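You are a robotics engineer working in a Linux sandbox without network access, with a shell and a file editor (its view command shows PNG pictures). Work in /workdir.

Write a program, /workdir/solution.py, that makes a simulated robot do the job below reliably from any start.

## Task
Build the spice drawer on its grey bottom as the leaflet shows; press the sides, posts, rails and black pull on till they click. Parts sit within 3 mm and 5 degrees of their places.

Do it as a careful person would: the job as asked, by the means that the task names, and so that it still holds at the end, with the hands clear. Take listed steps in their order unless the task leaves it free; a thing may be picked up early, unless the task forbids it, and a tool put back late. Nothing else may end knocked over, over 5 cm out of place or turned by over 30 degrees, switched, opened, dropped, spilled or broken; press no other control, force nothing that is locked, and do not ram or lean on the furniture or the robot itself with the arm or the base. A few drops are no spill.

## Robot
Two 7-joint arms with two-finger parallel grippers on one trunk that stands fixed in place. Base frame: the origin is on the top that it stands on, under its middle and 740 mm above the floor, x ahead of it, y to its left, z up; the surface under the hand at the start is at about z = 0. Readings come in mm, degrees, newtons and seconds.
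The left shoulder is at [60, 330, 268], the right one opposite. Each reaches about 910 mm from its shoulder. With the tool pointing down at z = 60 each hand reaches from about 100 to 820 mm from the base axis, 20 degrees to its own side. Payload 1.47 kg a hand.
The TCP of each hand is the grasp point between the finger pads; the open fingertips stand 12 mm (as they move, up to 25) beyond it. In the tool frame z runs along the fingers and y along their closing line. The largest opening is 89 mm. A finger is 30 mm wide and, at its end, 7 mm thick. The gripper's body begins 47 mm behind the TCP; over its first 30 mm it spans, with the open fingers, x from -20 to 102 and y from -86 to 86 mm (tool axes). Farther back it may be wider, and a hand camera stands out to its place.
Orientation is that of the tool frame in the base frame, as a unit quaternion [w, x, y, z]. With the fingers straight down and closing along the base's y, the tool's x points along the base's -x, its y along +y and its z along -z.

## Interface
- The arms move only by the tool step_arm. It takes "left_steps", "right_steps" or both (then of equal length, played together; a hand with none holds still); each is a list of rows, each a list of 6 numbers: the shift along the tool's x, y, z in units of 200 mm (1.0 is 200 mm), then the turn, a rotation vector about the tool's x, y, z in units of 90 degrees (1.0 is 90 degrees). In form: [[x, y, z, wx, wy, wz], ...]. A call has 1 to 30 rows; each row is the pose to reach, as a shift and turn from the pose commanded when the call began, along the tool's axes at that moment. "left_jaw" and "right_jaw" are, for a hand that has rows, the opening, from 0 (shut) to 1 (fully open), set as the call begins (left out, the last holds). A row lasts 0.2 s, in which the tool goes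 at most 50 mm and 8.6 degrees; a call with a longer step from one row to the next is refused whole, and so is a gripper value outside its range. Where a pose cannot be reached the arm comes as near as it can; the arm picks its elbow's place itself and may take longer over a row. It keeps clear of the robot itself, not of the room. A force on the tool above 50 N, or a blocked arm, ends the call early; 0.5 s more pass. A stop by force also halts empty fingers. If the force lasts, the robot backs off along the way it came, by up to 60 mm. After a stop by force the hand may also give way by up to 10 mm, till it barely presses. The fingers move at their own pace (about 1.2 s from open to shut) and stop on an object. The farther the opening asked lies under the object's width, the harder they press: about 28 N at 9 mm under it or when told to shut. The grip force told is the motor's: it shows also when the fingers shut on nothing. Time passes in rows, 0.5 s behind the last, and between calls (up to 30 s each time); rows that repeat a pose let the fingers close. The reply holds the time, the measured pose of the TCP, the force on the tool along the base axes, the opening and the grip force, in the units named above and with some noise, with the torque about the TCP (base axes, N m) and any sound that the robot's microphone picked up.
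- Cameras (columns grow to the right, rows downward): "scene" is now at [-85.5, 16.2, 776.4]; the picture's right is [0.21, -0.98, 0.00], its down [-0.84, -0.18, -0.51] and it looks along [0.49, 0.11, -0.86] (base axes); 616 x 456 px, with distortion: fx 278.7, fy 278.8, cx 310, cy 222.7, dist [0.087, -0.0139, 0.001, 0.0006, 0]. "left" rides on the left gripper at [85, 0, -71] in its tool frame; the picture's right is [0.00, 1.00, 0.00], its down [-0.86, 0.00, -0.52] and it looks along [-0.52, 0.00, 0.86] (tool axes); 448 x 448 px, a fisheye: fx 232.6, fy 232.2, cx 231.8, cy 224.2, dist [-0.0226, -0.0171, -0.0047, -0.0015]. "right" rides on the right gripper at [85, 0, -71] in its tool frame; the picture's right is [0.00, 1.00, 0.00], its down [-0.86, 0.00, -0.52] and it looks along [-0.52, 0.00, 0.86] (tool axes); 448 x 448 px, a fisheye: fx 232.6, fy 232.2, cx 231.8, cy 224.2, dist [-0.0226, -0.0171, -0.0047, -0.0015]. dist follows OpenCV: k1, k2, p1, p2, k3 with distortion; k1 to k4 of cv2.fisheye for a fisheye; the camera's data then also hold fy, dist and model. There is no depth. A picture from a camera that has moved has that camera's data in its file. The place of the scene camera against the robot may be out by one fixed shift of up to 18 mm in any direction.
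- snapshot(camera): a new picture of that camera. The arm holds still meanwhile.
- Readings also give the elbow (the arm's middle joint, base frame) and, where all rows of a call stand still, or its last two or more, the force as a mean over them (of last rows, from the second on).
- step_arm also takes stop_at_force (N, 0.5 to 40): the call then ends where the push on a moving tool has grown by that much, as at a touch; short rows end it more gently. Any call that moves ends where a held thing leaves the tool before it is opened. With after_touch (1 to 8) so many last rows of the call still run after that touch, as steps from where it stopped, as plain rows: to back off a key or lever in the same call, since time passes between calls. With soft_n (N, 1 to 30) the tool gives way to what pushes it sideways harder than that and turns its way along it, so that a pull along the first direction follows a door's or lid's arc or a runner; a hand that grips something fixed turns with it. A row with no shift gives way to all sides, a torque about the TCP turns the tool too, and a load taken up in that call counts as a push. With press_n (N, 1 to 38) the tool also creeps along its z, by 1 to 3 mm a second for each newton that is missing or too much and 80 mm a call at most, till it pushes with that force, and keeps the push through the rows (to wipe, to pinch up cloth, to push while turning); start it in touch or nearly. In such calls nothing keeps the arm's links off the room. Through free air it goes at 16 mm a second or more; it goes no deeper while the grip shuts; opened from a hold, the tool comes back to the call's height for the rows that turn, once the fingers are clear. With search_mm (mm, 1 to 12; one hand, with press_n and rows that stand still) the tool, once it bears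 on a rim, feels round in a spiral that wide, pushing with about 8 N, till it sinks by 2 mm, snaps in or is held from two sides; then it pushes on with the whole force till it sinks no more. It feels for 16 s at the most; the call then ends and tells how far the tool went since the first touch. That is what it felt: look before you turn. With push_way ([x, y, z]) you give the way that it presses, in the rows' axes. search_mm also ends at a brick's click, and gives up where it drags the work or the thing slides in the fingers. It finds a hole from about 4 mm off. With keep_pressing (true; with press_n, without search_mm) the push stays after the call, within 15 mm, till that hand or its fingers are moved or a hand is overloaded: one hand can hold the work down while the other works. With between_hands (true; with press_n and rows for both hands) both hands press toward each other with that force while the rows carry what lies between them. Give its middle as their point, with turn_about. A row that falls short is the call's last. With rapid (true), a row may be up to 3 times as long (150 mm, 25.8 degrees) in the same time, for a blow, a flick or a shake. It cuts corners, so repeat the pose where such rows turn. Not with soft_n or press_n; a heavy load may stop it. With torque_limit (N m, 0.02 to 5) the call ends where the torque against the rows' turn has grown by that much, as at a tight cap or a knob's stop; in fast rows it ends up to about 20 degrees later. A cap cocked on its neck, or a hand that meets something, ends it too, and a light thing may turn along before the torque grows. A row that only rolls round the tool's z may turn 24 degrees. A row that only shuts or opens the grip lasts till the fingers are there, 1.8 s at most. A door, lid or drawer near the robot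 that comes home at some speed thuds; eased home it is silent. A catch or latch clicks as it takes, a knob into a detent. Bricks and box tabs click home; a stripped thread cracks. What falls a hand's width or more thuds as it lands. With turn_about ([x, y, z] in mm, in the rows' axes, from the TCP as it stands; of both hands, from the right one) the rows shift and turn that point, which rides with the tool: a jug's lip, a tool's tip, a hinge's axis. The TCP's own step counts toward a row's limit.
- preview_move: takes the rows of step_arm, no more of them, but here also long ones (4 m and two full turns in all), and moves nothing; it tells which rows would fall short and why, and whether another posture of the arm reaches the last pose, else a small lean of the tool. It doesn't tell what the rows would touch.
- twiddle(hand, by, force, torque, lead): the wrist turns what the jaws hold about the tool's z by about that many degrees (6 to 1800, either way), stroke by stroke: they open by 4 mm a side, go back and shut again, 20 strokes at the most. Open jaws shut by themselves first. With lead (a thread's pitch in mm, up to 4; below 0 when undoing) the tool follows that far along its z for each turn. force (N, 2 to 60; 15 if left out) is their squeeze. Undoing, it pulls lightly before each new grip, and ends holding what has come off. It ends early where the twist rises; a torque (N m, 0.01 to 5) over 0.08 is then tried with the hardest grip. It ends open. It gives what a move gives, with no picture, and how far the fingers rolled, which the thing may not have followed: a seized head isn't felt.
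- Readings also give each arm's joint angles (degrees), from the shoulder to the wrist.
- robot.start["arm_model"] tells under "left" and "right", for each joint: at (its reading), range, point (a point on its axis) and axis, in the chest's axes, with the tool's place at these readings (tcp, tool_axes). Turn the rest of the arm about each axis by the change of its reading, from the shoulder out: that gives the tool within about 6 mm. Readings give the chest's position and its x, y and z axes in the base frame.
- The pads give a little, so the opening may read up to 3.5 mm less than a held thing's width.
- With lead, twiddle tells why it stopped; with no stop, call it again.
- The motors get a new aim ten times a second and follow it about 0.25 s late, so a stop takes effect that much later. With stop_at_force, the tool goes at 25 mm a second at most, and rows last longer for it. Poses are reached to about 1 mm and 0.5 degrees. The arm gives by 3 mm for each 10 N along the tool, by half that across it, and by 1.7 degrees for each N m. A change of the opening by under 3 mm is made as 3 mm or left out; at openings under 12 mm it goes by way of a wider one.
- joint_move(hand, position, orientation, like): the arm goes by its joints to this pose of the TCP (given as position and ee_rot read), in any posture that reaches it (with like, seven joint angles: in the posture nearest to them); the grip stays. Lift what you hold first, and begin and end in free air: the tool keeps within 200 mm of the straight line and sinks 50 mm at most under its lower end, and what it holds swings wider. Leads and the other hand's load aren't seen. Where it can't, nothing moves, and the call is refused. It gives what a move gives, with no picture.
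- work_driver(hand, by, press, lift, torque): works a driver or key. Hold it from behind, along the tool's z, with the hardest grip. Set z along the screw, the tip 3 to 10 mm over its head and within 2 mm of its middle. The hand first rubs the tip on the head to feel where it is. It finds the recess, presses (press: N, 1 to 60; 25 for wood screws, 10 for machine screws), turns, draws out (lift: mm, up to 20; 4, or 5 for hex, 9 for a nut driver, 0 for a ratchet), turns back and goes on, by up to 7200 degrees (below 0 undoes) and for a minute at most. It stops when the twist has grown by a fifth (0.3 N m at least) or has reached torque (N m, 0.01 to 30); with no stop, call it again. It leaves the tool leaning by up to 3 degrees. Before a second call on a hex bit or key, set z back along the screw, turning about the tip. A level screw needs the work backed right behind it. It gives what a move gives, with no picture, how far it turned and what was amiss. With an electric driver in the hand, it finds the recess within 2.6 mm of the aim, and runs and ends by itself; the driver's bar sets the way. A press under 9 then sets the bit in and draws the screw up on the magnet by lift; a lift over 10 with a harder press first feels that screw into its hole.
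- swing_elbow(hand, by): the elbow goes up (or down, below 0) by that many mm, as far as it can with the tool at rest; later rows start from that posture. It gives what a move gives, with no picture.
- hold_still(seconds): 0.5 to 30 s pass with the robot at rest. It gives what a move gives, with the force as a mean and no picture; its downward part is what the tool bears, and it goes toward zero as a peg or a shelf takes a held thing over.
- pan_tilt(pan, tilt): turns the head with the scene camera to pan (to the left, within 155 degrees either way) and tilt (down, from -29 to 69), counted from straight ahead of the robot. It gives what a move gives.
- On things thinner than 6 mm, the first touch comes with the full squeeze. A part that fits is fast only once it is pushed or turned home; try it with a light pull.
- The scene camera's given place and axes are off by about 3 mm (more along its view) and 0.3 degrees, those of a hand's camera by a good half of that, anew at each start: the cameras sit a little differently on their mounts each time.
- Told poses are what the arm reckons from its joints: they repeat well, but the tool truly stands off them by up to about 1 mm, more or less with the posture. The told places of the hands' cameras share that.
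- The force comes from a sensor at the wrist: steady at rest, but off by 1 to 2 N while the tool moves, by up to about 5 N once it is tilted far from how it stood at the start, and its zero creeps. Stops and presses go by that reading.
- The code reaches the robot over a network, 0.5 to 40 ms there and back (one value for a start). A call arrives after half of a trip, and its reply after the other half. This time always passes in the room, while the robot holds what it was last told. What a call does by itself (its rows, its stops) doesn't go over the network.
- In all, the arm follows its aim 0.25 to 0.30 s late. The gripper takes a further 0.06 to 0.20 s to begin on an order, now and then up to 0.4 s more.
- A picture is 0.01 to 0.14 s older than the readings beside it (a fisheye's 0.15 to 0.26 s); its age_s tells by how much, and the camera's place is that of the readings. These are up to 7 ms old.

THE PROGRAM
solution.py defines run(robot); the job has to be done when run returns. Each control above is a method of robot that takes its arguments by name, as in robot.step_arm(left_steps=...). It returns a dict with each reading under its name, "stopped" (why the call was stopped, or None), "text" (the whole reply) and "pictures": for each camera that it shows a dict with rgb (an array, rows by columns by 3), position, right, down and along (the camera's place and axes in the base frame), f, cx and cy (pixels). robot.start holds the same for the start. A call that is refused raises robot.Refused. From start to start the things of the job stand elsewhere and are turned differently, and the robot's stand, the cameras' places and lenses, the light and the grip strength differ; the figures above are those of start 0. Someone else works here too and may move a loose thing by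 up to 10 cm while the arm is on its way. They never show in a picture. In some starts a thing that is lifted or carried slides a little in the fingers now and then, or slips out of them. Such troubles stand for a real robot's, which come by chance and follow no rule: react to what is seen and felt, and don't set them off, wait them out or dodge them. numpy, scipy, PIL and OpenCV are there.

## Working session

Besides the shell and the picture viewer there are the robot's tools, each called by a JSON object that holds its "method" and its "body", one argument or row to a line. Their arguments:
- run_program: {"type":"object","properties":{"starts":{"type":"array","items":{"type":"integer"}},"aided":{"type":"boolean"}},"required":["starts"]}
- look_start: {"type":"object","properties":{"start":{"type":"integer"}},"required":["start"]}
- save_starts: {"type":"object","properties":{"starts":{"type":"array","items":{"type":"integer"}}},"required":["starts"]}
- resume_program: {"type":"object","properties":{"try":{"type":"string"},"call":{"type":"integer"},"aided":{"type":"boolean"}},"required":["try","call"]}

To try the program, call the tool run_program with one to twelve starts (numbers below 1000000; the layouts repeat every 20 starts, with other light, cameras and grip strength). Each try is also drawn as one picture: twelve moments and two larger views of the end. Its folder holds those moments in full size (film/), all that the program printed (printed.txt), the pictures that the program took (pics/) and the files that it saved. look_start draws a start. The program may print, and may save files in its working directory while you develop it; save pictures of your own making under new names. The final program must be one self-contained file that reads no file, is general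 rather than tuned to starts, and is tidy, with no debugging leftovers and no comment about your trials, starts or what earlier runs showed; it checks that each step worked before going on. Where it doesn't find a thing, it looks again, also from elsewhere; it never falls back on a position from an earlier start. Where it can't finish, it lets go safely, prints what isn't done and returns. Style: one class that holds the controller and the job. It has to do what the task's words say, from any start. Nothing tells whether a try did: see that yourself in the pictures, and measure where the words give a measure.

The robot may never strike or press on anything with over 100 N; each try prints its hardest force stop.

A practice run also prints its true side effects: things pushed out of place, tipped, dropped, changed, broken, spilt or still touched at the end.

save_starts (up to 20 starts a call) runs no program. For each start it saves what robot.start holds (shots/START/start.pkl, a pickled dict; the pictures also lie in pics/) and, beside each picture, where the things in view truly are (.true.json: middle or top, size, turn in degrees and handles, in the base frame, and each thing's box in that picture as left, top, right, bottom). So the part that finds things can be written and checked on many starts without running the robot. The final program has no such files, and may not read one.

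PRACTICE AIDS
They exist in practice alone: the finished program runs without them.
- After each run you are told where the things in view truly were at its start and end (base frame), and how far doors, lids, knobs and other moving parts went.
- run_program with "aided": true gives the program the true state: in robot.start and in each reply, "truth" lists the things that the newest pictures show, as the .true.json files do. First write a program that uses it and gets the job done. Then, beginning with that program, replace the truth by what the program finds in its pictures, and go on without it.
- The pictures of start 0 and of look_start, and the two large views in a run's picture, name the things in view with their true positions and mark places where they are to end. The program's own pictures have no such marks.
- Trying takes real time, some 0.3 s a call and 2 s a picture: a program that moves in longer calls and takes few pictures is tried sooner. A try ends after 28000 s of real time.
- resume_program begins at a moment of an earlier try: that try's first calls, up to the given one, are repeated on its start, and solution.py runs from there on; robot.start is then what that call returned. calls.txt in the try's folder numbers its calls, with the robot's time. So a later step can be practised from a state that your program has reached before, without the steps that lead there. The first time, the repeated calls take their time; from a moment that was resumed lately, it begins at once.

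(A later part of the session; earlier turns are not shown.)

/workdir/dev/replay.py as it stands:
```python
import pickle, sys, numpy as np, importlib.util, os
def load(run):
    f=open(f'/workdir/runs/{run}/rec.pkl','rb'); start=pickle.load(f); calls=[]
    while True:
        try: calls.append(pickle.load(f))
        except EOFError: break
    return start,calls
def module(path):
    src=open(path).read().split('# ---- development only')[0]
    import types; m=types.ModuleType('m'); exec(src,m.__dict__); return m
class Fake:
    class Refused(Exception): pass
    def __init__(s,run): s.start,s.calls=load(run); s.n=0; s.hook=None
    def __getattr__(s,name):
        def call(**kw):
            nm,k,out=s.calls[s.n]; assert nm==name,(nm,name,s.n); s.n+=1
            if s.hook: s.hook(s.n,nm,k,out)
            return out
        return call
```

{"method": "run_program", "body": {
  "starts": [210,211,212,213,214,215,216,217,218,219,220,221]
}}

```text
start 210: the program ran to its end; ended at 710 s after 677 calls; force stops 0; side effects: none; picture: runs/047_start210/film.png
truly, at the start (base frame, mm): drawer back middle [355.0, -232.0, 43.0], turned 0.0 degrees; oak drawer front middle [355.0, 549.0, 71.0], turned 180.0 degrees; oak divider middle [355.0, 352.0, 38.0], turned 0.0 degrees; oak divider middle [355.0, 392.0, 38.0], turned 0.0 degrees; oak divider middle [355.0, 432.0, 38.0], turned 0.0 degrees; walnut divider middle [355.0, -112.0, 38.0], turned 0.0 degrees; walnut divider middle [355.0, -152.0, 38.0], turned 0.0 degrees; walnut divider middle [355.0, -192.0, 38.0], turned 0.0 degrees; left drawer side middle [355.0, 310.0, 50.0], turned -90.0 degrees; right drawer side middle [355.0, -70.0, 50.0], turned -90.0 degrees; rail post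 middle [445.0, 485.0, 39.0], turned -90.0 degrees; rail post middle [490.0, 485.0, 39.0], turned -90.0 degrees; rail post middle [405.0, -285.0, 39.0], turned -90.0 degrees; rail post middle [460.0, -285.0, 39.0], turned -90.0 degrees; gallery rail middle [305.0, 483.0, 34.0], turned -90.0 degrees; gallery rail middle [305.0, -332.0, 34.0], turned -90.0 degrees
truly, at the end (base frame, mm): drawer back middle [491.0, 120.0, 59.0], turned -90.0 degrees; oak drawer front middle [242.0, 120.0, 74.0], turned -90.0 degrees; oak divider middle [373.0, 61.0, 54.0], turned 0.0 degrees; oak divider middle [373.0, 120.0, 54.0], turned 0.0 degrees; oak divider middle [373.0, 178.0, 54.0], turned 0.0 degrees; walnut divider middle [430.0, 120.0, 54.0], turned -90.0 degrees; walnut divider middle [373.0, 120.0, 54.0], turned -90.0 degrees; walnut divider middle [317.0, 120.0, 54.0], turned -90.0 degrees; left drawer side middle [373.0, 244.0, 54.0], turned -90.0 degrees; right drawer side middle [373.0, -4.0, 54.0], turned -90.0 degrees; rail post middle [458.0, 244.0, 99.0], turned -90.0 degrees; rail post middle [288.0, -4.0, 99.0], turned -90.0 degrees; rail post middle [458.0, -4.0, 99.0], turned -90.0 degrees; gallery rail middle [373.0, 244.0, 118.0], turned -90.0 degrees; gallery rail middle [373.0, -4.0, 118.0], turned -90.0 degrees; edge pull middle [226.0, 120.0, 119.0], turned -90.0 degrees
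The drawer is built.

start 211: the program ran to its end; ended at 726 s after 675 calls; force stops 0; side effects: none; picture: runs/047_start211/film.png
truly, at the start (base frame, mm): drawer back middle [355.0, -282.0, 43.0], turned 0.0 degrees; oak drawer front middle [355.0, 499.0, 71.0], turned -180.0 degrees; oak divider middle [355.0, 302.0, 38.0], turned 0.0 degrees; oak divider middle [355.0, 342.0, 38.0], turned 0.0 degrees; oak divider middle [355.0, 382.0, 38.0], turned 0.0 degrees; walnut divider middle [355.0, -162.0, 38.0], turned 0.0 degrees; walnut divider middle [355.0, -202.0, 38.0], turned 0.0 degrees; walnut divider middle [355.0, -242.0, 38.0], turned 0.0 degrees; left drawer side middle [355.0, 260.0, 50.0], turned -90.0 degrees; right drawer side middle [355.0, -120.0, 50.0], turned -90.0 degrees; rail post middle [445.0, 435.0, 39.0], turned -90.0 degrees; rail post middle [490.0, 435.0, 39.0], turned -90.0 degrees; rail post middle [405.0, -335.0, 39.0], turned -90.0 degrees; rail post middle [460.0, -335.0, 39.0], turned -90.0 degrees; gallery rail middle [305.0, 433.0, 34.0], turned -90.0 degrees; gallery rail middle [305.0, -382.0, 34.0], turned -90.0 degrees
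truly, at the end (base frame, mm): drawer back middle [491.0, 70.0, 59.0], turned -90.0 degrees; oak drawer front middle [242.0, 71.0, 74.0], turned -90.0 degrees; oak divider middle [373.0, 12.0, 54.0], turned 0.0 degrees; oak divider middle [373.0, 71.0, 54.0], turned 0.0 degrees; oak divider middle [373.0, 129.0, 54.0], turned 0.0 degrees; walnut divider middle [429.0, 70.0, 54.0], turned -90.0 degrees; walnut divider middle [373.0, 71.0, 54.0], turned -90.0 degrees; walnut divider middle [317.0, 71.0, 54.0], turned -90.0 degrees; left drawer side middle [373.0, 194.0, 54.0], turned -90.0 degrees; right drawer side middle [373.0, -54.0, 54.0], turned -90.0 degrees; rail post middle [288.0, 194.0, 99.0], turned -91.0 degrees; rail post middle [458.0, 194.0, 99.0], turned -91.0 degrees; rail post middle [288.0, -54.0, 99.0], turned -90.0 degrees; rail post middle [458.0, -54.0, 99.0], turned -90.0 degrees; gallery rail middle [373.0, 194.0, 118.0], turned -90.0 degrees; gallery rail middle [373.0, -54.0, 118.0], turned -90.0 degrees
The drawer is built.

start 212: the program ran to its end; ended at 724 s after 679 calls; force stops 0; side effects: none; picture: runs/047_start212/film.png
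truly, at the start (base frame, mm): drawer back middle [305.0, -132.0, 43.0], turned 0.0 degrees; oak drawer front middle [305.0, 649.0, 71.0], turned 180.0 degrees; oak divider middle [305.0, 452.0, 38.0], turned 0.0 degrees; oak divider middle [305.0, 492.0, 38.0], turned 0.0 degrees; oak divider middle [305.0, 532.0, 38.0], turned 0.0 degrees; walnut divider middle [305.0, -12.0, 38.0], turned 0.0 degrees; walnut divider middle [305.0, -52.0, 38.0], turned 0.0 degrees; walnut divider middle [305.0, -92.0, 38.0], turned 0.0 degrees; left drawer side middle [305.0, 410.0, 50.0], turned -90.0 degrees; right drawer side middle [305.0, 30.0, 50.0], turned -90.0 degrees; rail post middle [395.0, 585.0, 39.0], turned -90.0 degrees; rail post middle [440.0, 585.0, 39.0], turned -90.0 degrees; rail post middle [355.0, -185.0, 39.0], turned -90.0 degrees; rail post middle [410.0, -185.0, 39.0], turned -90.0 degrees; gallery rail middle [255.0, 583.0, 34.0], turned -90.0 degrees; gallery rail middle [255.0, -232.0, 34.0], turned -90.0 degrees
truly, at the end (base frame, mm): drawer back middle [441.0, 221.0, 59.0], turned -90.0 degrees; oak drawer front middle [192.0, 221.0, 74.0], turned -90.0 degrees; oak divider middle [323.0, 162.0, 54.0], turned 0.0 degrees; oak divider middle [323.0, 221.0, 54.0], turned 0.0 degrees; oak divider middle [323.0, 279.0, 54.0], turned 0.0 degrees; walnut divider middle [379.0, 221.0, 54.0], turned -90.0 degrees; walnut divider middle [322.0, 221.0, 54.0], turned -90.0 degrees; walnut divider middle [266.0, 221.0, 54.0], turned -90.0 degrees; left drawer side middle [323.0, 344.0, 54.0], turned -90.0 degrees; right drawer side middle [323.0, 96.0, 54.0], turned -90.0 degrees; rail post middle [408.0, 344.0, 99.0], turned -90.0 degrees; rail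 post middle [238.0, 96.0, 99.0], turned -87.0 degrees; rail post middle [408.0, 96.0, 99.0], turned -90.0 degrees; gallery rail middle [323.0, 344.0, 118.0], turned -90.0 degrees; gallery rail middle [323.0, 96.0, 118.0], turned -90.0 degrees; edge pull middle [176.0, 221.0, 119.0], turned -90.0 degrees
The drawer is built.

start 213: the program ran to its end; ended at 706 s after 653 calls; force stops 0; side effects: none; picture: runs/047_start213/film.png
truly, at the start (base frame, mm): drawer back middle [305.0, -332.0, 43.0], turned 0.0 degrees; oak drawer front middle [305.0, 449.0, 71.0], turned 180.0 degrees; oak divider middle [305.0, 252.0, 38.0], turned 0.0 degrees; oak divider middle [305.0, 292.0, 38.0], turned 0.0 degrees; oak divider middle [305.0, 332.0, 38.0], turned 0.0 degrees; walnut divider middle [305.0, -212.0, 38.0], turned 0.0 degrees; walnut divider middle [305.0, -252.0, 38.0], turned 0.0 degrees; walnut divider middle [305.0, -292.0, 38.0], turned 0.0 degrees; left drawer side middle [305.0, 210.0, 50.0], turned -90.0 degrees; right drawer side middle [305.0, -170.0, 50.0], turned -90.0 degrees; rail post middle [395.0, 385.0, 39.0], turned -90.0 degrees; rail post middle [440.0, 385.0, 39.0], turned -90.0 degrees; rail post middle [355.0, -385.0, 39.0], turned -90.0 degrees; rail post middle [410.0, -385.0, 39.0], turned -90.0 degrees; gallery rail middle [255.0, 383.0, 34.0], turned -90.0 degrees; gallery rail middle [255.0, -432.0, 34.0], turned -90.0 degrees
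truly, at the end (base frame, mm): drawer back middle [441.0, 20.0, 59.0], turned -90.0 degrees; oak drawer front middle [192.0, 21.0, 74.0], turned -90.0 degrees; oak divider middle [323.0, -38.0, 54.0], turned 0.0 degrees; oak divider middle [323.0, 20.0, 54.0], turned 0.0 degrees; oak divider middle [323.0, 79.0, 54.0], turned 0.0 degrees; walnut divider middle [379.0, 20.0, 54.0], turned -90.0 degrees; walnut divider middle [323.0, 20.0, 54.0], turned -90.0 degrees; walnut divider middle [266.0, 21.0, 54.0], turned -90.0 degrees; left drawer side middle [323.0, 144.0, 54.0], turned -90.0 degrees; right drawer side middle [323.0, -104.0, 54.0], turned -90.0 degrees; rail post middle [238.0, 144.0, 99.0], turned -90.0 degrees; rail post middle [408.0, 144.0, 99.0], turned -91.0 degrees; rail post middle [238.0, -104.0, 99.0], turned -89.0 degrees; rail post middle [408.0, -104.0, 99.0], turned -90.0 degrees; gallery rail middle [323.0, 144.0, 118.0], turned -90.0 degrees; gallery rail middle [323.0, -104.0, 118.0], turned -90.0 degrees
The drawer is built.

start 214: the program ran to its end; ended at 759 s after 718 calls; force stops 0; side effects: none; picture: runs/047_start214/film.png
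truly, at the start (base frame, mm): drawer back middle [305.0, -182.0, 43.0], turned 0.0 degrees; oak drawer front middle [305.0, 599.0, 71.0], turned 180.0 degrees; oak divider middle [305.0, 402.0, 38.0], turned 0.0 degrees; oak divider middle [305.0, 442.0, 38.0], turned 0.0 degrees; oak divider middle [305.0, 482.0, 38.0], turned 0.0 degrees; walnut divider middle [305.0, -62.0, 38.0], turned 0.0 degrees; walnut divider middle [305.0, -102.0, 38.0], turned 0.0 degrees; walnut divider middle [305.0, -142.0, 38.0], turned 0.0 degrees; left drawer side middle [305.0, 360.0, 50.0], turned -90.0 degrees; right drawer side middle [305.0, -20.0, 50.0], turned -90.0 degrees; rail post middle [395.0, 535.0, 39.0], turned -90.0 degrees; rail post middle [440.0, 535.0, 39.0], turned -90.0 degrees; rail post middle [355.0, -235.0, 39.0], turned -90.0 degrees; rail post middle [410.0, -235.0, 39.0], turned -90.0 degrees; gallery rail middle [255.0, 533.0, 34.0], turned -90.0 degrees; gallery rail middle [255.0, -282.0, 34.0], turned -90.0 degrees
truly, at the end (base frame, mm): drawer back middle [441.0, 170.0, 59.0], turned -90.0 degrees; oak drawer front middle [192.0, 171.0, 74.0], turned -90.0 degrees; oak divider middle [323.0, 112.0, 54.0], turned 0.0 degrees; oak divider middle [323.0, 171.0, 54.0], turned 0.0 degrees; oak divider middle [323.0, 229.0, 54.0], turned 0.0 degrees; walnut divider middle [380.0, 170.0, 54.0], turned -90.0 degrees; walnut divider middle [323.0, 171.0, 54.0], turned -90.0 degrees; walnut divider middle [267.0, 171.0, 54.0], turned -90.0 degrees; left drawer side middle [323.0, 294.0, 54.0], turned -90.0 degrees; right drawer side middle [323.0, 46.0, 54.0], turned -90.0 degrees; rail post middle [408.0, 294.0, 99.0], turned -91.0 degrees;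 rail post middle [238.0, 46.0, 99.0], turned -90.0 degrees; rail post middle [408.0, 46.0, 99.0], turned -90.0 degrees; gallery rail middle [323.0, 294.0, 118.0], turned -90.0 degrees; gallery rail middle [323.0, 46.0, 118.0], turned -90.0 degrees; edge pull middle [176.0, 171.0, 119.0], turned -90.0 degrees
The drawer is built.

start 215: the program ran to its end; ended at 951 s after 769 calls; force stops 0; side effects: none; picture: runs/047_start215/film.png
truly, at the start (base frame, mm): drawer back middle [305.0, -182.0, 43.0], turned 0.0 degrees; oak drawer front middle [305.0, 599.0, 71.0], turned 180.0 degrees; oak divider middle [305.0, 402.0, 38.0], turned 0.0 degrees; oak divider middle [305.0, 442.0, 38.0], turned 0.0 degrees; oak divider middle [305.0, 482.0, 38.0], turned 0.0 degrees; walnut divider middle [305.0, -62.0, 38.0], turned 0.0 degrees; walnut divider middle [305.0, -102.0, 38.0], turned 0.0 degrees; walnut divider middle [305.0, -142.0, 38.0], turned 0.0 degrees; left drawer side middle [305.0, 360.0, 50.0], turned -90.0 degrees; right drawer side middle [305.0, -20.0, 50.0], turned -90.0 degrees; rail post middle [395.0, 535.0, 39.0], turned -90.0 degrees; rail post middle [440.0, 535.0, 39.0], turned -90.0 degrees; rail post middle [355.0, -235.0, 39.0], turned -90.0 degrees; rail post middle [410.0, -235.0, 39.0], turned -90.0 degrees; gallery rail middle [255.0, 533.0, 34.0], turned -90.0 degrees; gallery rail middle [255.0, -282.0, 34.0], turned -90.0 degrees
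truly, at the end (base frame, mm): drawer back middle [441.0, 170.0, 59.0], turned -90.0 degrees; oak drawer front middle [192.0, 170.0, 74.0], turned -90.0 degrees; oak divider middle [323.0, 111.0, 54.0], turned 0.0 degrees; oak divider middle [323.0, 170.0, 54.0], turned 0.0 degrees; oak divider middle [323.0, 228.0, 54.0], turned 0.0 degrees; walnut divider middle [379.0, 170.0, 54.0], turned -90.0 degrees; walnut divider middle [323.0, 169.0, 54.0], turned -90.0 degrees; walnut divider middle [267.0, 169.0, 54.0], turned -90.0 degrees; left drawer side middle [323.0, 294.0, 54.0], turned -90.0 degrees; right drawer side middle [323.0, 46.0, 54.0], turned -90.0 degrees; rail post middle [408.0, 294.0, 99.0], turned -90.0 degrees; rail post middle [238.0, 46.0, 99.0], turned -107.0 degrees; rail post middle [408.0, 46.0, 99.0], turned -87.0 degrees; gallery rail middle [323.0, 294.0, 118.0], turned -90.0 degrees; gallery rail middle [323.0, 46.0, 118.0], turned -90.0 degrees; edge pull middle [176.0, 170.0, 119.0], turned -90.0 degrees
The drawer is built.

start 216: the program ran to its end; ended at 713 s after 648 calls; force stops 0; side effects: none; picture: runs/047_start216/film.png
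truly, at the start (base frame, mm): drawer back middle [355.0, -232.0, 43.0], turned 0.0 degrees; oak drawer front middle [355.0, 549.0, 71.0], turned 180.0 degrees; oak divider middle [355.0, 352.0, 38.0], turned 0.0 degrees; oak divider middle [355.0, 392.0, 38.0], turned 0.0 degrees; oak divider middle [355.0, 432.0, 38.0], turned 0.0 degrees; walnut divider middle [355.0, -112.0, 38.0], turned 0.0 degrees; walnut divider middle [355.0, -152.0, 38.0], turned 0.0 degrees; walnut divider middle [355.0, -192.0, 38.0], turned 0.0 degrees; left drawer side middle [355.0, 310.0, 50.0], turned -90.0 degrees; right drawer side middle [355.0, -70.0, 50.0], turned -90.0 degrees; rail post middle [445.0, 485.0, 39.0], turned -90.0 degrees; rail post middle [490.0, 485.0, 39.0], turned -90.0 degrees; rail post middle [405.0, -285.0, 39.0], turned -90.0 degrees; rail post middle [460.0, -285.0, 39.0], turned -90.0 degrees; gallery rail middle [305.0, 483.0, 34.0], turned -90.0 degrees; gallery rail middle [305.0, -332.0, 34.0], turned -90.0 degrees
truly, at the end (base frame, mm): drawer back middle [491.0, 120.0, 59.0], turned -90.0 degrees; oak drawer front middle [242.0, 121.0, 74.0], turned -90.0 degrees; oak divider middle [372.0, 62.0, 54.0], turned 0.0 degrees; oak divider middle [372.0, 120.0, 54.0], turned 0.0 degrees; oak divider middle [373.0, 179.0, 54.0], turned 0.0 degrees; walnut divider middle [429.0, 120.0, 54.0], turned -90.0 degrees; walnut divider middle [372.0, 120.0, 54.0], turned -90.0 degrees; walnut divider middle [316.0, 120.0, 54.0], turned -90.0 degrees; left drawer side middle [373.0, 244.0, 54.0], turned -90.0 degrees; right drawer side middle [373.0, -4.0, 54.0], turned -90.0 degrees; rail post middle [458.0, 244.0, 99.0], turned -91.0 degrees;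 rail post middle [288.0, -4.0, 99.0], turned -90.0 degrees; rail post middle [458.0, -4.0, 99.0], turned -90.0 degrees; gallery rail middle [373.0, 244.0, 118.0], turned -90.0 degrees; gallery rail middle [373.0, -4.0, 118.0], turned -90.0 degrees; edge pull middle [226.0, 121.0, 119.0], turned -90.0 degrees
The drawer is built.

start 217: the program ran to its end; ended at 1465 s after 1111 calls; force stops 0; side effects: none; picture: runs/047_start217/film.png
truly, at the start (base frame, mm): drawer back middle [305.0, -282.0, 43.0], turned 0.0 degrees; oak drawer front middle [305.0, 499.0, 71.0], turned -180.0 degrees; oak divider middle [305.0, 302.0, 38.0], turned 0.0 degrees; oak divider middle [305.0, 342.0, 38.0], turned 0.0 degrees; oak divider middle [305.0, 382.0, 38.0], turned 0.0 degrees; walnut divider middle [305.0, -162.0, 38.0], turned 0.0 degrees; walnut divider middle [305.0, -202.0, 38.0], turned 0.0 degrees; walnut divider middle [305.0, -242.0, 38.0], turned 0.0 degrees; left drawer side middle [305.0, 260.0, 50.0], turned -90.0 degrees; right drawer side middle [305.0, -120.0, 50.0], turned -90.0 degrees; rail post middle [395.0, 435.0, 39.0], turned -90.0 degrees; rail post middle [440.0, 435.0, 39.0], turned -90.0 degrees; rail post middle [355.0, -335.0, 39.0], turned -90.0 degrees; rail post middle [410.0, -335.0, 39.0], turned -90.0 degrees; gallery rail middle [255.0, 433.0, 34.0], turned -90.0 degrees; gallery rail middle [255.0, -382.0, 34.0], turned -90.0 degrees
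truly, at the end (base frame, mm): drawer back middle [441.0, 70.0, 59.0], turned -90.0 degrees; oak drawer front middle [192.0, 71.0, 74.0], turned -90.0 degrees; oak divider middle [323.0, 12.0, 54.0], turned 0.0 degrees; oak divider middle [323.0, 70.0, 54.0], turned 0.0 degrees; oak divider middle [323.0, 129.0, 54.0], turned 0.0 degrees; walnut divider middle [379.0, 71.0, 54.0], turned -90.0 degrees; walnut divider middle [322.0, 71.0, 54.0], turned -90.0 degrees; walnut divider middle [266.0, 70.0, 54.0], turned -90.0 degrees; left drawer side middle [323.0, 194.0, 54.0], turned -90.0 degrees; right drawer side middle [323.0, -54.0, 54.0], turned -90.0 degrees; rail post middle [238.0, 194.0, 99.0], turned -91.0 degrees; rail post middle [408.0, 194.0, 99.0], turned -74.0 degrees; rail post middle [238.0, -54.0, 99.0], turned -90.0 degrees; rail post middle [408.0, -54.0, 99.0], turned -90.0 degrees; gallery rail middle [323.0, 194.0, 118.0], turned -90.0 degrees; gallery rail middle [323.0, -54.0, 118.0], turned -90.0 degrees
The drawer is built.

start 218: the program ran to its end; ended at 754 s after 711 calls; force stops 0; side effects: none; picture: runs/047_start218/film.png
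truly, at the start (base frame, mm): drawer back middle [355.0, -282.0, 43.0], turned 0.0 degrees; oak drawer front middle [355.0, 499.0, 71.0], turned 180.0 degrees; oak divider middle [355.0, 302.0, 38.0], turned 0.0 degrees; oak divider middle [355.0, 342.0, 38.0], turned 0.0 degrees; oak divider middle [355.0, 382.0, 38.0], turned 0.0 degrees; walnut divider middle [355.0, -162.0, 38.0], turned 0.0 degrees; walnut divider middle [355.0, -202.0, 38.0], turned 0.0 degrees; walnut divider middle [355.0, -242.0, 38.0], turned 0.0 degrees; left drawer side middle [355.0, 260.0, 50.0], turned -90.0 degrees; right drawer side middle [355.0, -120.0, 50.0], turned -90.0 degrees; rail post middle [445.0, 435.0, 39.0], turned -90.0 degrees; rail post middle [490.0, 435.0, 39.0], turned -90.0 degrees; rail post middle [405.0, -335.0, 39.0], turned -90.0 degrees; rail post middle [460.0, -335.0, 39.0], turned -90.0 degrees; gallery rail middle [305.0, 433.0, 34.0], turned -90.0 degrees; gallery rail middle [305.0, -382.0, 34.0], turned -90.0 degrees
truly, at the end (base frame, mm): drawer back middle [491.0, 71.0, 59.0], turned -90.0 degrees; oak drawer front middle [242.0, 71.0, 74.0], turned -90.0 degrees; oak divider middle [373.0, 12.0, 54.0], turned 0.0 degrees; oak divider middle [373.0, 71.0, 54.0], turned 0.0 degrees; oak divider middle [373.0, 129.0, 54.0], turned 0.0 degrees; walnut divider middle [429.0, 71.0, 54.0], turned -90.0 degrees; walnut divider middle [373.0, 71.0, 54.0], turned -90.0 degrees; walnut divider middle [317.0, 71.0, 54.0], turned -90.0 degrees; left drawer side middle [373.0, 194.0, 54.0], turned -90.0 degrees; right drawer side middle [373.0, -54.0, 54.0], turned -90.0 degrees; rail post middle [288.0, 194.0, 99.0], turned -90.0 degrees; rail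 post middle [458.0, 194.0, 99.0], turned -90.0 degrees; rail post middle [288.0, -54.0, 99.0], turned -90.0 degrees; rail post middle [458.0, -54.0, 99.0], turned -90.0 degrees; gallery rail middle [373.0, 194.0, 118.0], turned -90.0 degrees; gallery rail middle [373.0, -54.0, 118.0], turned -90.0 degrees
The drawer is built.

start 219: the program ran to its end; ended at 664 s after 631 calls; force stops 0; side effects: none; picture: runs/047_start219/film.png
truly, at the start (base frame, mm): drawer back middle [355.0, -332.0, 43.0], turned 0.0 degrees; oak drawer front middle [355.0, 449.0, 71.0], turned 180.0 degrees; oak divider middle [355.0, 252.0, 38.0], turned 0.0 degrees; oak divider middle [355.0, 292.0, 38.0], turned 0.0 degrees; oak divider middle [355.0, 332.0, 38.0], turned 0.0 degrees; walnut divider middle [355.0, -212.0, 38.0], turned 0.0 degrees; walnut divider middle [355.0, -252.0, 38.0], turned 0.0 degrees; walnut divider middle [355.0, -292.0, 38.0], turned 0.0 degrees; left drawer side middle [355.0, 210.0, 50.0], turned -90.0 degrees; right drawer side middle [355.0, -170.0, 50.0], turned -90.0 degrees; rail post middle [445.0, 385.0, 39.0], turned -90.0 degrees; rail post middle [490.0, 385.0, 39.0], turned -90.0 degrees; rail post middle [405.0, -385.0, 39.0], turned -90.0 degrees; rail post middle [460.0, -385.0, 39.0], turned -90.0 degrees; gallery rail middle [305.0, 383.0, 34.0], turned -90.0 degrees; gallery rail middle [305.0, -432.0, 34.0], turned -90.0 degrees
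truly, at the end (base frame, mm): drawer back middle [490.0, 20.0, 59.0], turned -90.0 degrees; oak drawer front middle [242.0, 21.0, 74.0], turned -90.0 degrees; oak divider middle [372.0, -38.0, 54.0], turned 0.0 degrees; oak divider middle [372.0, 21.0, 54.0], turned 0.0 degrees; oak divider middle [372.0, 79.0, 54.0], turned 0.0 degrees; walnut divider middle [428.0, 20.0, 54.0], turned -90.0 degrees; walnut divider middle [372.0, 21.0, 54.0], turned -90.0 degrees; walnut divider middle [315.0, 21.0, 54.0], turned -90.0 degrees; left drawer side middle [373.0, 144.0, 54.0], turned -90.0 degrees; right drawer side middle [372.0, -104.0, 54.0], turned -90.0 degrees; rail post middle [288.0, 144.0, 99.0], turned -91.0 degrees; rail post middle [458.0, 144.0, 99.0], turned -90.0 degrees; rail post middle [288.0, -104.0, 99.0], turned -76.0 degrees; rail post middle [458.0, -104.0, 99.0], turned -90.0 degrees; gallery rail middle [373.0, 144.0, 118.0], turned -90.0 degrees; gallery rail middle [373.0, -104.0, 118.0], turned -90.0 degrees
The drawer is built.

start 220: the program ran to its end; ended at 1498 s after 1234 calls; force stops 1, the hardest at 50 N; side effects: none; picture: runs/047_start220/film.png
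truly, at the start (base frame, mm): drawer back middle [355.0, -232.0, 43.0], turned 0.0 degrees; oak drawer front middle [355.0, 549.0, 71.0], turned 180.0 degrees; oak divider middle [355.0, 352.0, 38.0], turned 0.0 degrees; oak divider middle [355.0, 392.0, 38.0], turned 0.0 degrees; oak divider middle [355.0, 432.0, 38.0], turned 0.0 degrees; walnut divider middle [355.0, -112.0, 38.0], turned 0.0 degrees; walnut divider middle [355.0, -152.0, 38.0], turned 0.0 degrees; walnut divider middle [355.0, -192.0, 38.0], turned 0.0 degrees; left drawer side middle [355.0, 310.0, 50.0], turned -90.0 degrees; right drawer side middle [355.0, -70.0, 50.0], turned -90.0 degrees; rail post middle [445.0, 485.0, 39.0], turned -90.0 degrees; rail post middle [490.0, 485.0, 39.0], turned -90.0 degrees; rail post middle [405.0, -285.0, 39.0], turned -90.0 degrees; rail post middle [460.0, -285.0, 39.0], turned -90.0 degrees; gallery rail middle [305.0, 483.0, 34.0], turned -90.0 degrees; gallery rail middle [305.0, -332.0, 34.0], turned -90.0 degrees
truly, at the end (base frame, mm): drawer back middle [491.0, 120.0, 59.0], turned -90.0 degrees; oak drawer front middle [242.0, 120.0, 74.0], turned -90.0 degrees; oak divider middle [373.0, 62.0, 54.0], turned 0.0 degrees; oak divider middle [373.0, 120.0, 54.0], turned 0.0 degrees; oak divider middle [373.0, 179.0, 54.0], turned 0.0 degrees; walnut divider middle [429.0, 120.0, 54.0], turned -90.0 degrees; walnut divider middle [372.0, 120.0, 54.0], turned -90.0 degrees; walnut divider middle [316.0, 121.0, 54.0], turned -90.0 degrees; left drawer side middle [373.0, 244.0, 54.0], turned -90.0 degrees; right drawer side middle [373.0, -4.0, 54.0], turned -90.0 degrees; rail post middle [458.0, 244.0, 99.0], turned -90.0 degrees;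 rail post middle [288.0, -4.0, 99.0], turned 105.0 degrees; rail post middle [458.0, -4.0, 99.0], turned -90.0 degrees; gallery rail middle [373.0, 244.0, 118.0], turned -90.0 degrees; gallery rail middle [373.0, -4.0, 118.0], turned -90.0 degrees; edge pull middle [226.0, 120.0, 119.0], turned -90.0 degrees
The drawer is built.

start 221: the program ran to its end; ended at 1109 s after 946 calls; force stops 0; side effects: none; picture: runs/047_start221/film.png
truly, at the start (base frame, mm): drawer back middle [355.0, -232.0, 43.0], turned 0.0 degrees; oak drawer front middle [355.0, 549.0, 71.0], turned 180.0 degrees; oak divider middle [355.0, 352.0, 38.0], turned 0.0 degrees; oak divider middle [355.0, 392.0, 38.0], turned 0.0 degrees; oak divider middle [355.0, 432.0, 38.0], turned 0.0 degrees; walnut divider middle [355.0, -112.0, 38.0], turned 0.0 degrees; walnut divider middle [355.0, -152.0, 38.0], turned 0.0 degrees; walnut divider middle [355.0, -192.0, 38.0], turned 0.0 degrees; left drawer side middle [355.0, 310.0, 50.0], turned -90.0 degrees; right drawer side middle [355.0, -70.0, 50.0], turned -90.0 degrees; rail post middle [445.0, 485.0, 39.0], turned -90.0 degrees; rail post middle [490.0, 485.0, 39.0], turned -90.0 degrees; rail post middle [405.0, -285.0, 39.0], turned -90.0 degrees; rail post middle [460.0, -285.0, 39.0], turned -90.0 degrees; gallery rail middle [305.0, 483.0, 34.0], turned -90.0 degrees; gallery rail middle [305.0, -332.0, 34.0], turned -90.0 degrees
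truly, at the end (base frame, mm): drawer back middle [491.0, 120.0, 59.0], turned -90.0 degrees; oak drawer front middle [242.0, 121.0, 74.0], turned -90.0 degrees; oak divider middle [373.0, 62.0, 54.0], turned 0.0 degrees; oak divider middle [373.0, 120.0, 54.0], turned 0.0 degrees; oak divider middle [373.0, 179.0, 54.0], turned 0.0 degrees; walnut divider middle [429.0, 120.0, 54.0], turned -90.0 degrees; walnut divider middle [373.0, 120.0, 54.0], turned -90.0 degrees; walnut divider middle [317.0, 121.0, 54.0], turned -90.0 degrees; left drawer side middle [373.0, 244.0, 54.0], turned -90.0 degrees; right drawer side middle [373.0, -4.0, 54.0], turned -90.0 degrees; rail post middle [458.0, 244.0, 99.0], turned -90.0 degrees; rail post middle [288.0, -4.0, 99.0], turned -67.0 degrees; rail post middle [458.0, -4.0, 99.0], turned -90.0 degrees; gallery rail middle [373.0, 244.0, 118.0], turned -90.0 degrees; gallery rail middle [373.0, -4.0, 118.0], turned -90.0 degrees; edge pull middle [226.0, 121.0, 119.0], turned -90.0 degrees
The drawer is built.
```

View /workdir/runs/047_start220/film.png

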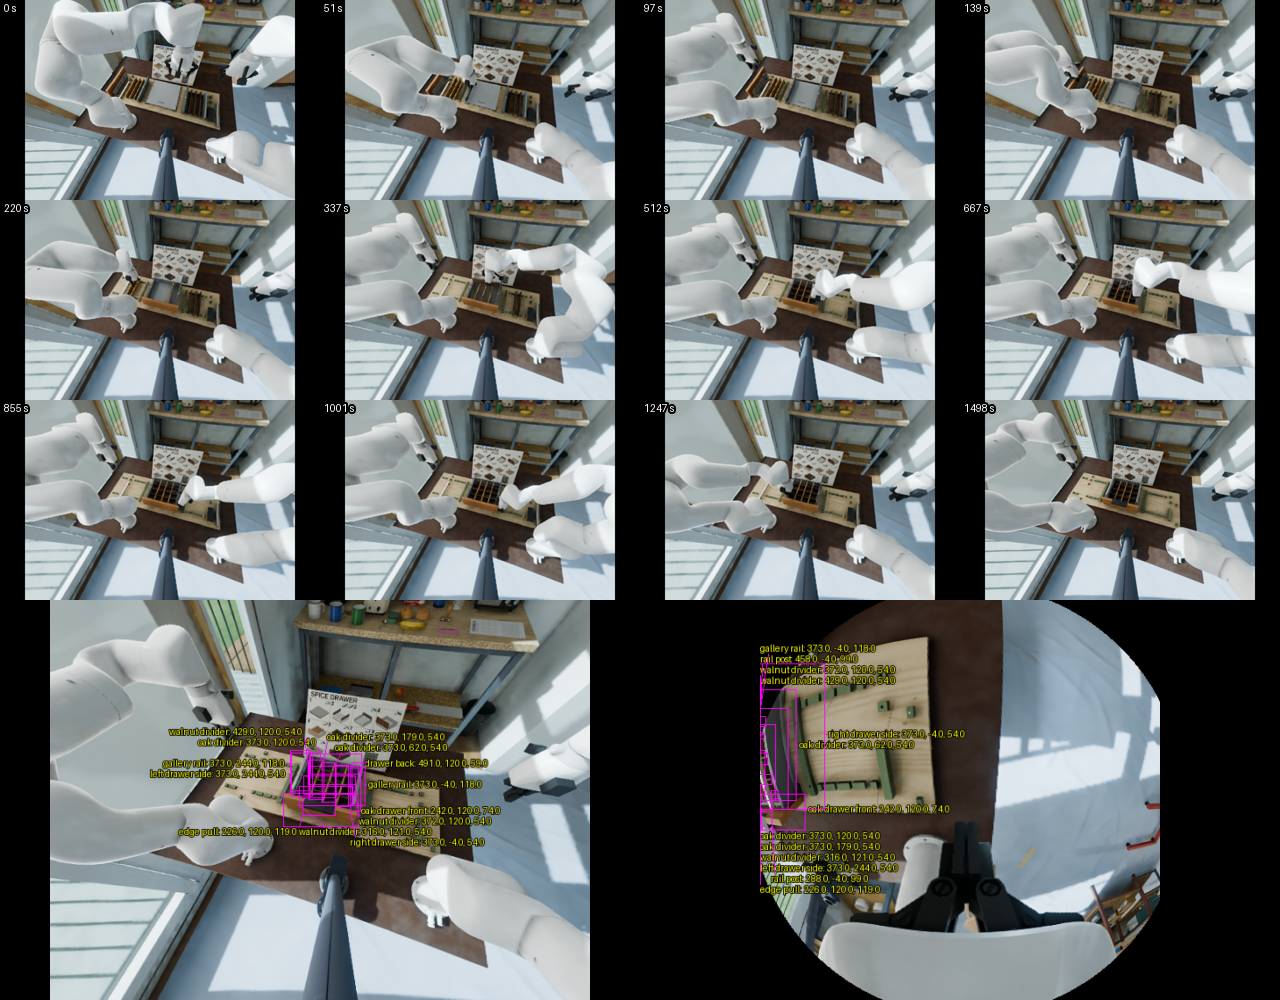

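```bash
cd /workdir; ls runs/047_start220; head -c 1500 runs/047_start220/calls.txt; echo; for s in 215 217 220 221 214 218; do echo == $s; grep -n -i "stop\|thud\|slip\|left the\|refus" runs/047_start$s/calls.txt | cut -c1-200 | head -20; done
```

```text
calls.txt
film
film.png
pics
printed.txt
solution.py
1 3.0 s joint_move
2 6.1 s joint_move
3 8.9 s step_arm
4 8.9 s snapshot
5 12.5 s step_arm
6 16.2 s step_arm
7 16.2 s snapshot
8 18.4 s step_arm
9 18.4 s snapshot
10 21.0 s step_arm
11 21.0 s snapshot
12 22.4 s step_arm
13 26.4 s step_arm
14 30.2 s step_arm
15 30.2 s snapshot
16 32.4 s step_arm
17 32.4 s snapshot
18 35.0 s step_arm
19 35.0 s snapshot
20 36.5 s step_arm
21 38.8 s step_arm
22 38.9 s snapshot
23 39.6 s step_arm
24 41.4 s step_arm
25 42.7 s step_arm
26 43.7 s step_arm
27 43.7 s snapshot
28 45.9 s step_arm
29 46.0 s snapshot
30 46.8 s step_arm
31 47.5 s step_arm
32 48.2 s step_arm
33 49.0 s step_arm
34 49.8 s step_arm
35 50.5 s step_arm
36 51.3 s step_arm
37 52.0 s step_arm
38 52.8 s step_arm
39 53.7 s step_arm
40 54.7 s step_arm
41 55.6 s step_arm
42 56.6 s step_arm
43 57.5 s step_arm
44 58.3 s step_arm
45 59.2 s step_arm
46 60.4 s step_arm
47 61.3 s step_arm
48 62.3 s step_arm
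49 63.9 s step_arm
50 64.6 s step_arm
51 68.3 s step_arm
52 68.4 s snapshot
53 69.2 s step_arm
54 70.9 s step_arm
55 72.3 s step_arm
56 73.2 s step_arm
57 73.2 s snapshot
58 75.5 s step_arm
59 75.5 s snapshot
60 76.3 s step_arm
61 77.0 s step_arm
62 77.8 s step_arm
63 78.5 s step_arm
64 79.3 s step_arm
65 80.0 s step_arm
66 80.8 s step_arm
67 81.5 s step_arm
68 82.3 s step_arm
69 83.2 s step_arm
70 84.2 s step_arm
71 85.2 s step_arm
72 86.1 s step_arm
73 87.1 s step_arm
74 87.8 s step_arm
75 88.8 s step_arm
76 89.9 s step_arm
77 90.9 s step_arm
78 91.8 s step_arm
79 93.8 s step_arm
80 94.6 
== 215
== 217
== 220
== 221
== 214
== 218
```

```bash
cd /workdir; ls runs/047_start220/pics | grep png | tr '\n' ' '; echo; cat dev/pics.py; echo; awk '$2>480 && $4!="step_arm"' runs/047_start220/calls.txt | awk '{printf "%s:%s:%s ", $1,$2,substr($4,1,4)}'; echo; cat dev/x9.py; cat dev/rec.py | head -120
```

```text
000_left.png 000_right.png 000_scene.png 005_left.png 009_right.png 012_right.png 014_right.png 019_left.png 022_left.png 024_left.png 028_left.png 033_left.png 036_left.png 063_right.png 068_right.png 071_right.png 1003_right.png 100_right.png 1032_left.png 1038_left.png 108_right.png 1117_left.png 1123_left.png 1164_left.png 1170_left.png 1203_right.png 1209_right.png 1242_right.png 1248_right.png 134_right.png 136_left.png 143_left.png 178_left.png 183_left.png 190_left.png 220_left.png 225_left.png 231_left.png 278_left.png 303_left.png 308_left.png 314_left.png 339_left.png 341_right.png 347_right.png 380_right.png 382_right.png 388_right.png 421_right.png 425_right.png 431_right.png 470_right.png 474_right.png 480_right.png 573_right.png 687_right.png 696_right.png 698_right.png 700_right.png 703_right.png 707_right.png 709_right.png 711_right.png 713_right.png 724_right.png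 726_right.png 728_right.png 730_right.png 734_right.png 736_right.png 738_right.png 740_right.png 751_right.png 753_right.png 755_right.png 757_right.png 761_right.png 763_right.png 765_right.png 767_right.png 780_right.png 782_right.png 784_right.png 786_right.png 790_right.png 792_right.png 794_right.png 796_right.png 807_right.png 809_right.png 811_right.png 813_right.png 817_right.png 819_right.png 821_right.png 823_right.png 834_right.png 836_right.png 838_right.png 840_right.png 844_right.png 846_right.png 848_right.png 850_right.png 861_right.png 863_right.png 865_right.png 867_right.png 871_right.png 873_right.png 875_right.png 877_right.png 894_right.png 896_right.png 898_right.png 900_right.png 904_right.png 906_right.png 908_right.png 910_right.png 966_right.png 972_right.png 996_right.png 
"""python dev/pics.py RUN COLS SCALE n... : sheet of the snapshots at these calls -> v/a.png"""
import sys; sys.path.insert(0,'/workdir/dev')
import cam, cv2
from replay import *
s,c=load(sys.argv[1]); ims=[]
for n in map(int,sys.argv[4:]):
    p=list(c[n-1][2]['pictures'].values())[0]; im=np.ascontiguousarray(np.asarray(p['rgb'])[...,::-1])
    im=(255*(im/255.)**0.75).astype(np.uint8)
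    im=cv2.resize(im,None,fx=float(sys.argv[3]),fy=float(sys.argv[3]),interpolation=cv2.INTER_CUBIC); cv2.putText(im,str(n),(5,20),0,.7,(0,255,255),2); ims.append(im)
cam.sheet(ims,int(sys.argv[2]),'a')

526:540.5:snap 637:648.9:snap 646:661.4:snap 648:663.2:snap 650:665.0:snap 652:666.8:snap 656:675.9:snap 658:677.7:snap 660:679.5:snap 662:681.2:snap 672:716.2:snap 674:718.0:snap 676:719.8:snap 678:721.6:snap 682:730.4:snap 684:732.2:snap 686:734.0:snap 688:735.8:snap 698:765.3:snap 700:767.1:snap 702:768.9:snap 704:770.7:snap 708:779.4:snap 710:781.2:snap 712:783.0:snap 714:784.8:snap 726:818.3:snap 728:820.1:snap 730:821.9:snap 732:823.6:snap 736:832.4:snap 738:834.2:snap 740:836.0:snap 742:837.8:snap 752:866.4:snap 754:868.2:snap 756:870.0:snap 758:871.8:snap 762:880.7:snap 764:882.5:snap 766:884.3:snap 768:886.1:snap 778:914.4:snap 780:916.1:snap 782:917.9:snap 784:919.7:snap 788:928.4:snap 790:930.2:snap 792:932.0:snap 794:933.8:snap 804:962.9:snap 806:964.6:snap 808:966.4:snap 810:968.2:snap 814:976.8:snap 816:978.6:snap 818:980.4:snap 820:982.2:snap 828:1010.4:join 836:1032.2:snap 838:1034.0:snap 840:1035.7:snap 842:1037.5:snap 846:1046.9:snap 848:1048.7:snap 850:1050.5:snap 852:1052.3:snap 859:1082.2:join 861:1086.7:join 866:1097.4:join 867:1098.7:join 887:1118.8:join 906:1142.6:snap 912:1150.4:snap 934:1173.1:join 936:1175.5:snap 942:1183.9:snap 971:1212.0:snap 977:1220.2:snap 1055:1292.1:snap 1061:1300.3:snap 1101:1345.8:snap 1107:1353.6:snap 1139:1385.2:snap 1145:1394.3:snap 1178:1427.1:snap 1184:1436.2:snap 

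def run(robot):
    dice(robot); b = Dev(Rec(robot))
    b.run()


# ---- development only
import pickle, sys, time, warnings
warnings.filterwarnings('ignore', 'Gimbal')
np.set_printoptions(precision=2, suppress=True, linewidth=170)
_LOG = open('dev.txt', 'w')
def say(*a): print(*a, file=_LOG, flush=True)
class Rec:
    def __init__(s, r): s.r = r; s.start = r.start; s.Refused = r.Refused; s.f = open('rec.pkl', 'wb'); pickle.dump(r.start, s.f); s.n = 0; s.truth = None
    def __getattr__(s, name):
        def call(**kw):
            out = getattr(s.r, name)(**kw); s.n += 1
            pickle.dump((name, kw, out), s.f); s.f.flush()
            if out.get('truth'): s.truth = out['truth']
            if out.get('heard'): say('      heard', out['heard'], out.get('time_s'))
            if out.get('stopped'): say('      STOP', out['stopped'])
            if 'out of reach' in out.get('text', ''): say('      SHORT', [l for l in out['text'].split('\n') if 'out of reach' in l])
            return out
        return call
_fit = fit
def fit(view, strokes, T, span, slack, solids):
    f = _fit(view, strokes, T, span, slack, solids)
    who = sys._getframe(1).f_code.co_name
    if who not in ('<listcomp>', 'attempt', 'find_bottom', 'calibrate'): say('   fit', who, figures(inv(T) @ f.pose), '%.2f' % f.score, len(getattr(f, 'hits', ())))
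    return f
_near = search_near
def search_near(form, views, relief, guesses, *a):
    f = _near(form, views, relief, guesses, *a); b, part = NOW; C = f.pose @ form.core
    if relief: say('  R   found', figures(inv(b.drawer[part.hand]) @ C).round(), 'share %.2f' % f.share, b.true(part, C[:3, 3]))
    else: say('  R   in hand', figures(inv(guesses[0] @ form.core) @ C).round(1), 'share %.2f' % f.share)
    return f
class Dev(DrawerBuilder):
    def go(s, hand, *a, **k):
        ok = super().go(hand, *a, **k)
        fr = sys._getframe(1); who = fr.f_code.co_name; l = fr.f_locals
        if who == 'press' and 'height' not in l: say('     #%d press' % s.robot.n, (s.tool(hand) - l['T'])[:3, 3].round(1), s.load(hand)[:3].round(1))
        if who == 'sound' and l.get('height') == 3: say('     #%d insert' % s.robot.n, 'err', figures(s.held.grip @ inv(s.aim[hand]) @ s.tool(hand) @ inv(s.held.grip)), s.load(hand)[:3].round(1))
        return ok
    def feel(s, part, seat, gate, ends):
        o = super().feel(part, seat, gate, ends)
        M = inv(seat) @ s.tool(part.hand) @ inv(part.grip)
        e = moved(M, np.array([[-gate.half, 0, gate.edge], [gate.half, 0, gate.edge]])) - [[-gate.half, 0, gate.edge + gate.height], [gate.half, 0, gate.edge + gate.height]]
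        f = lambda a: ' '.join('%4.1f' % v for v in a)
        say('     #%d g%g aim' % (s.robot.n, gate.height), f(np.delete(ends.T.ravel(), 1)), '| is', f(np.delete(e.T.ravel(), 1)), '| F', f(np.r_[o[:, 0].sum(), o.T.ravel()[2:]]))
        return o
    def fit_part(s, part):
        say(part.name, s.reply['time_s'], '#%d' % s.robot.n)
        super().fit_part(part)
        if STOP_AFTER == part.name: raise RuntimeError('dev stop')
    def true(s, part, near):
        key = next(v for k, v in {'post': 'post', 'side': 'side', 'back': 'back', 'front': 'front', 'oak': 'oak div', 'walnut': 'walnut', 'rail': 'gallery', 'pull': 'pull'}.items() if k in part.name)
        ts = [t for t in s.robot.truth or [] if key in t['name']]
        t = min(ts, key=lambda t: norm(t['centre'] - near)) if ts else None
        return t and 'err %s tilt %s' % ((near - t['centre']).round(1), t['tilt'])
    def pick(s, part):
        ok = super().pick(part)
        if ok and part.name in DROPS and s.holding(part):
            DROPS.remove(part.name); u = DICE.uniform; hand = part.hand
            if u() < FAR:
                T = at_height(s.aim[hand], s.safe_height(part)); s.go(hand, T)
                L = line(T, at_height(s.seat(part) @ part.grip, T[2, 3]), 10); T = L[int(u() * len(L))]
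            else:
                T = raised(s.aim[hand], u(10, 110)); s.go(hand, T); k = (T[2, 3] - (part.home @ part.grip)[2, 3]) / 120
                T = pose(u(-15, 15) * k, u(-15, 15) * k) @ T @ pose(roll=u(-20, 20) * k, pitch=u(-6, 6) * k, yaw=u(-10, 10) * k)
            s.go(hand, T); s.set_jaw(hand, FULL_OPENING); say('  R DROPPED', part.name, '#%d' % s.robot.n, figures(inv(part.home @ part.grip) @ T).round())
        return ok
    def orbit(s, hand, spot, relief):
        r = super().orbit(hand, spot, relief); say('  R orbit #%d' % s.robot.n, moved(inv(s.drawer[hand]), spot).round()); return r
    def hunt(s, part, *a):
        global NOW
        NOW = s, part; return super().hunt(part, *a)
    def snatch(s, part, g, case):
        say('  R grasp #%d cost %.1f w %.0f open %.0f depth %.0f lean %.0f tilt %.0f' % (s.robot.n, g.cost, g.width, g.opening, g.depth, g.lean, np.degrees(np.arccos(-g.pose[2, 2]))), 'mid' * (not g.handy))
        r = super().snatch(part, g, case); say('  R snatch', r, s.reply[part.hand + '_width'], 'short %.1f' % -(inv(g.grip) @ part.grip)[2, 3]); return r
    def hang(s, part, *a):
        r = super().hang(part, *a); say('  R hang', r, '#%d' % s.robot.n, s.reply[OTHER[part.hand] + '_width']); return r
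    def take_over(s, part, *a):
        r = super().take_over(part, *a); say('  R take_over', r, '#%d' % s.robot.n, s.reply[part.hand + '_width'], 'reversed' * bool(part.grip[0, 0] < 0)); return r
    def fetch(s, *a):
        try: return super().fetch(*a)
        except Exception as e: say('  R EXC', repr(e)); raise
    def lay_down(s, hand):
        say('  R lay_down', '#%d' % s.robot.n); super().lay_down(hand)
    def drag(s, hand, p):
        say('  R drag #%d' % s.robot.n, p.shift.round(), 'cost %.1f tilt %.0f' % (p.cost, np.degrees(np.arccos(-p.pose[2, 2])))); super().drag(hand, p)
    def retrieve(s, part, suspect=False):
        t = s.reply['time_s']; say('  R retrieve', part.name, '#%d' % s.robot.n); r = super().retrieve(part, suspect); say('  R retrieved', r, '%.0f s' % (s.reply['time_s'] - t)); return r
    def solve_mount(s, hand):
        r = super().solve_mount(hand); say('   mount', hand, figures(s.mount[hand]), ); return r
    def insert(s, part, seat, first=0):
        r = super().insert(part, seat, first); say('   felt', None if r is None else figures(inv(seat) @ r), 'grip', figures(part.grip @ DOWN)); return r
    def sound(s, part, rim, **k):
        z = part.grip[2, 3]; super().sound(part, rim, **k)
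        if part.grip[2, 3] != z: say('   SLID by touch %.1f #%d' % (part.grip[2, 3] - z, s.robot.n))
    def holding(s, part):
        ok = super().holding(part)
        if not ok and s.held is part and sys._getframe(1).f_code.co_name != 'grip':
            say('   NOT HOLDING in', sys._getframe(1).f_code.co_name, s.reply[part.hand + '_width'])
        return ok
    def see_drawer(s, view, part):
        if s.robot.truth and s.held:
            N = view.tool @ inv(part.grip)
            t = min(s.robot.truth, key=lambda t: norm(np.array(t['centre']) - N[:3, 3] + (0, 0, 20)))
            say('   TRUE', t['name'], moved(inv(N), np.array(t['centre'], float)).round(1), 'tilt', t.get('tilt'))
        return super().see_drawer(view, part)
    def fasten(s):
        say('FASTEN', s.joints(), s.reply['time_s'], '#%d' % s.robot.n); r = super().fasten(); say('   fastened', r, s.joints()); return r
    def check(s, part):
        r = super().check(part)
        if not r: say('   CHECK FAILED')
        return r
    def straighten(s, hand):
        n = s.robot.n; super().straighten(hand)
        if s.robot.n > n: say('   straightened', np.round(s.reply[hand + '_joint angles']))
    def withdraw(s, *a):
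        r = super().withdraw(*a)
        if not r: say('   ROCKED #%d' % s.robot.n)
        return r
    def put_back(s, part):
```

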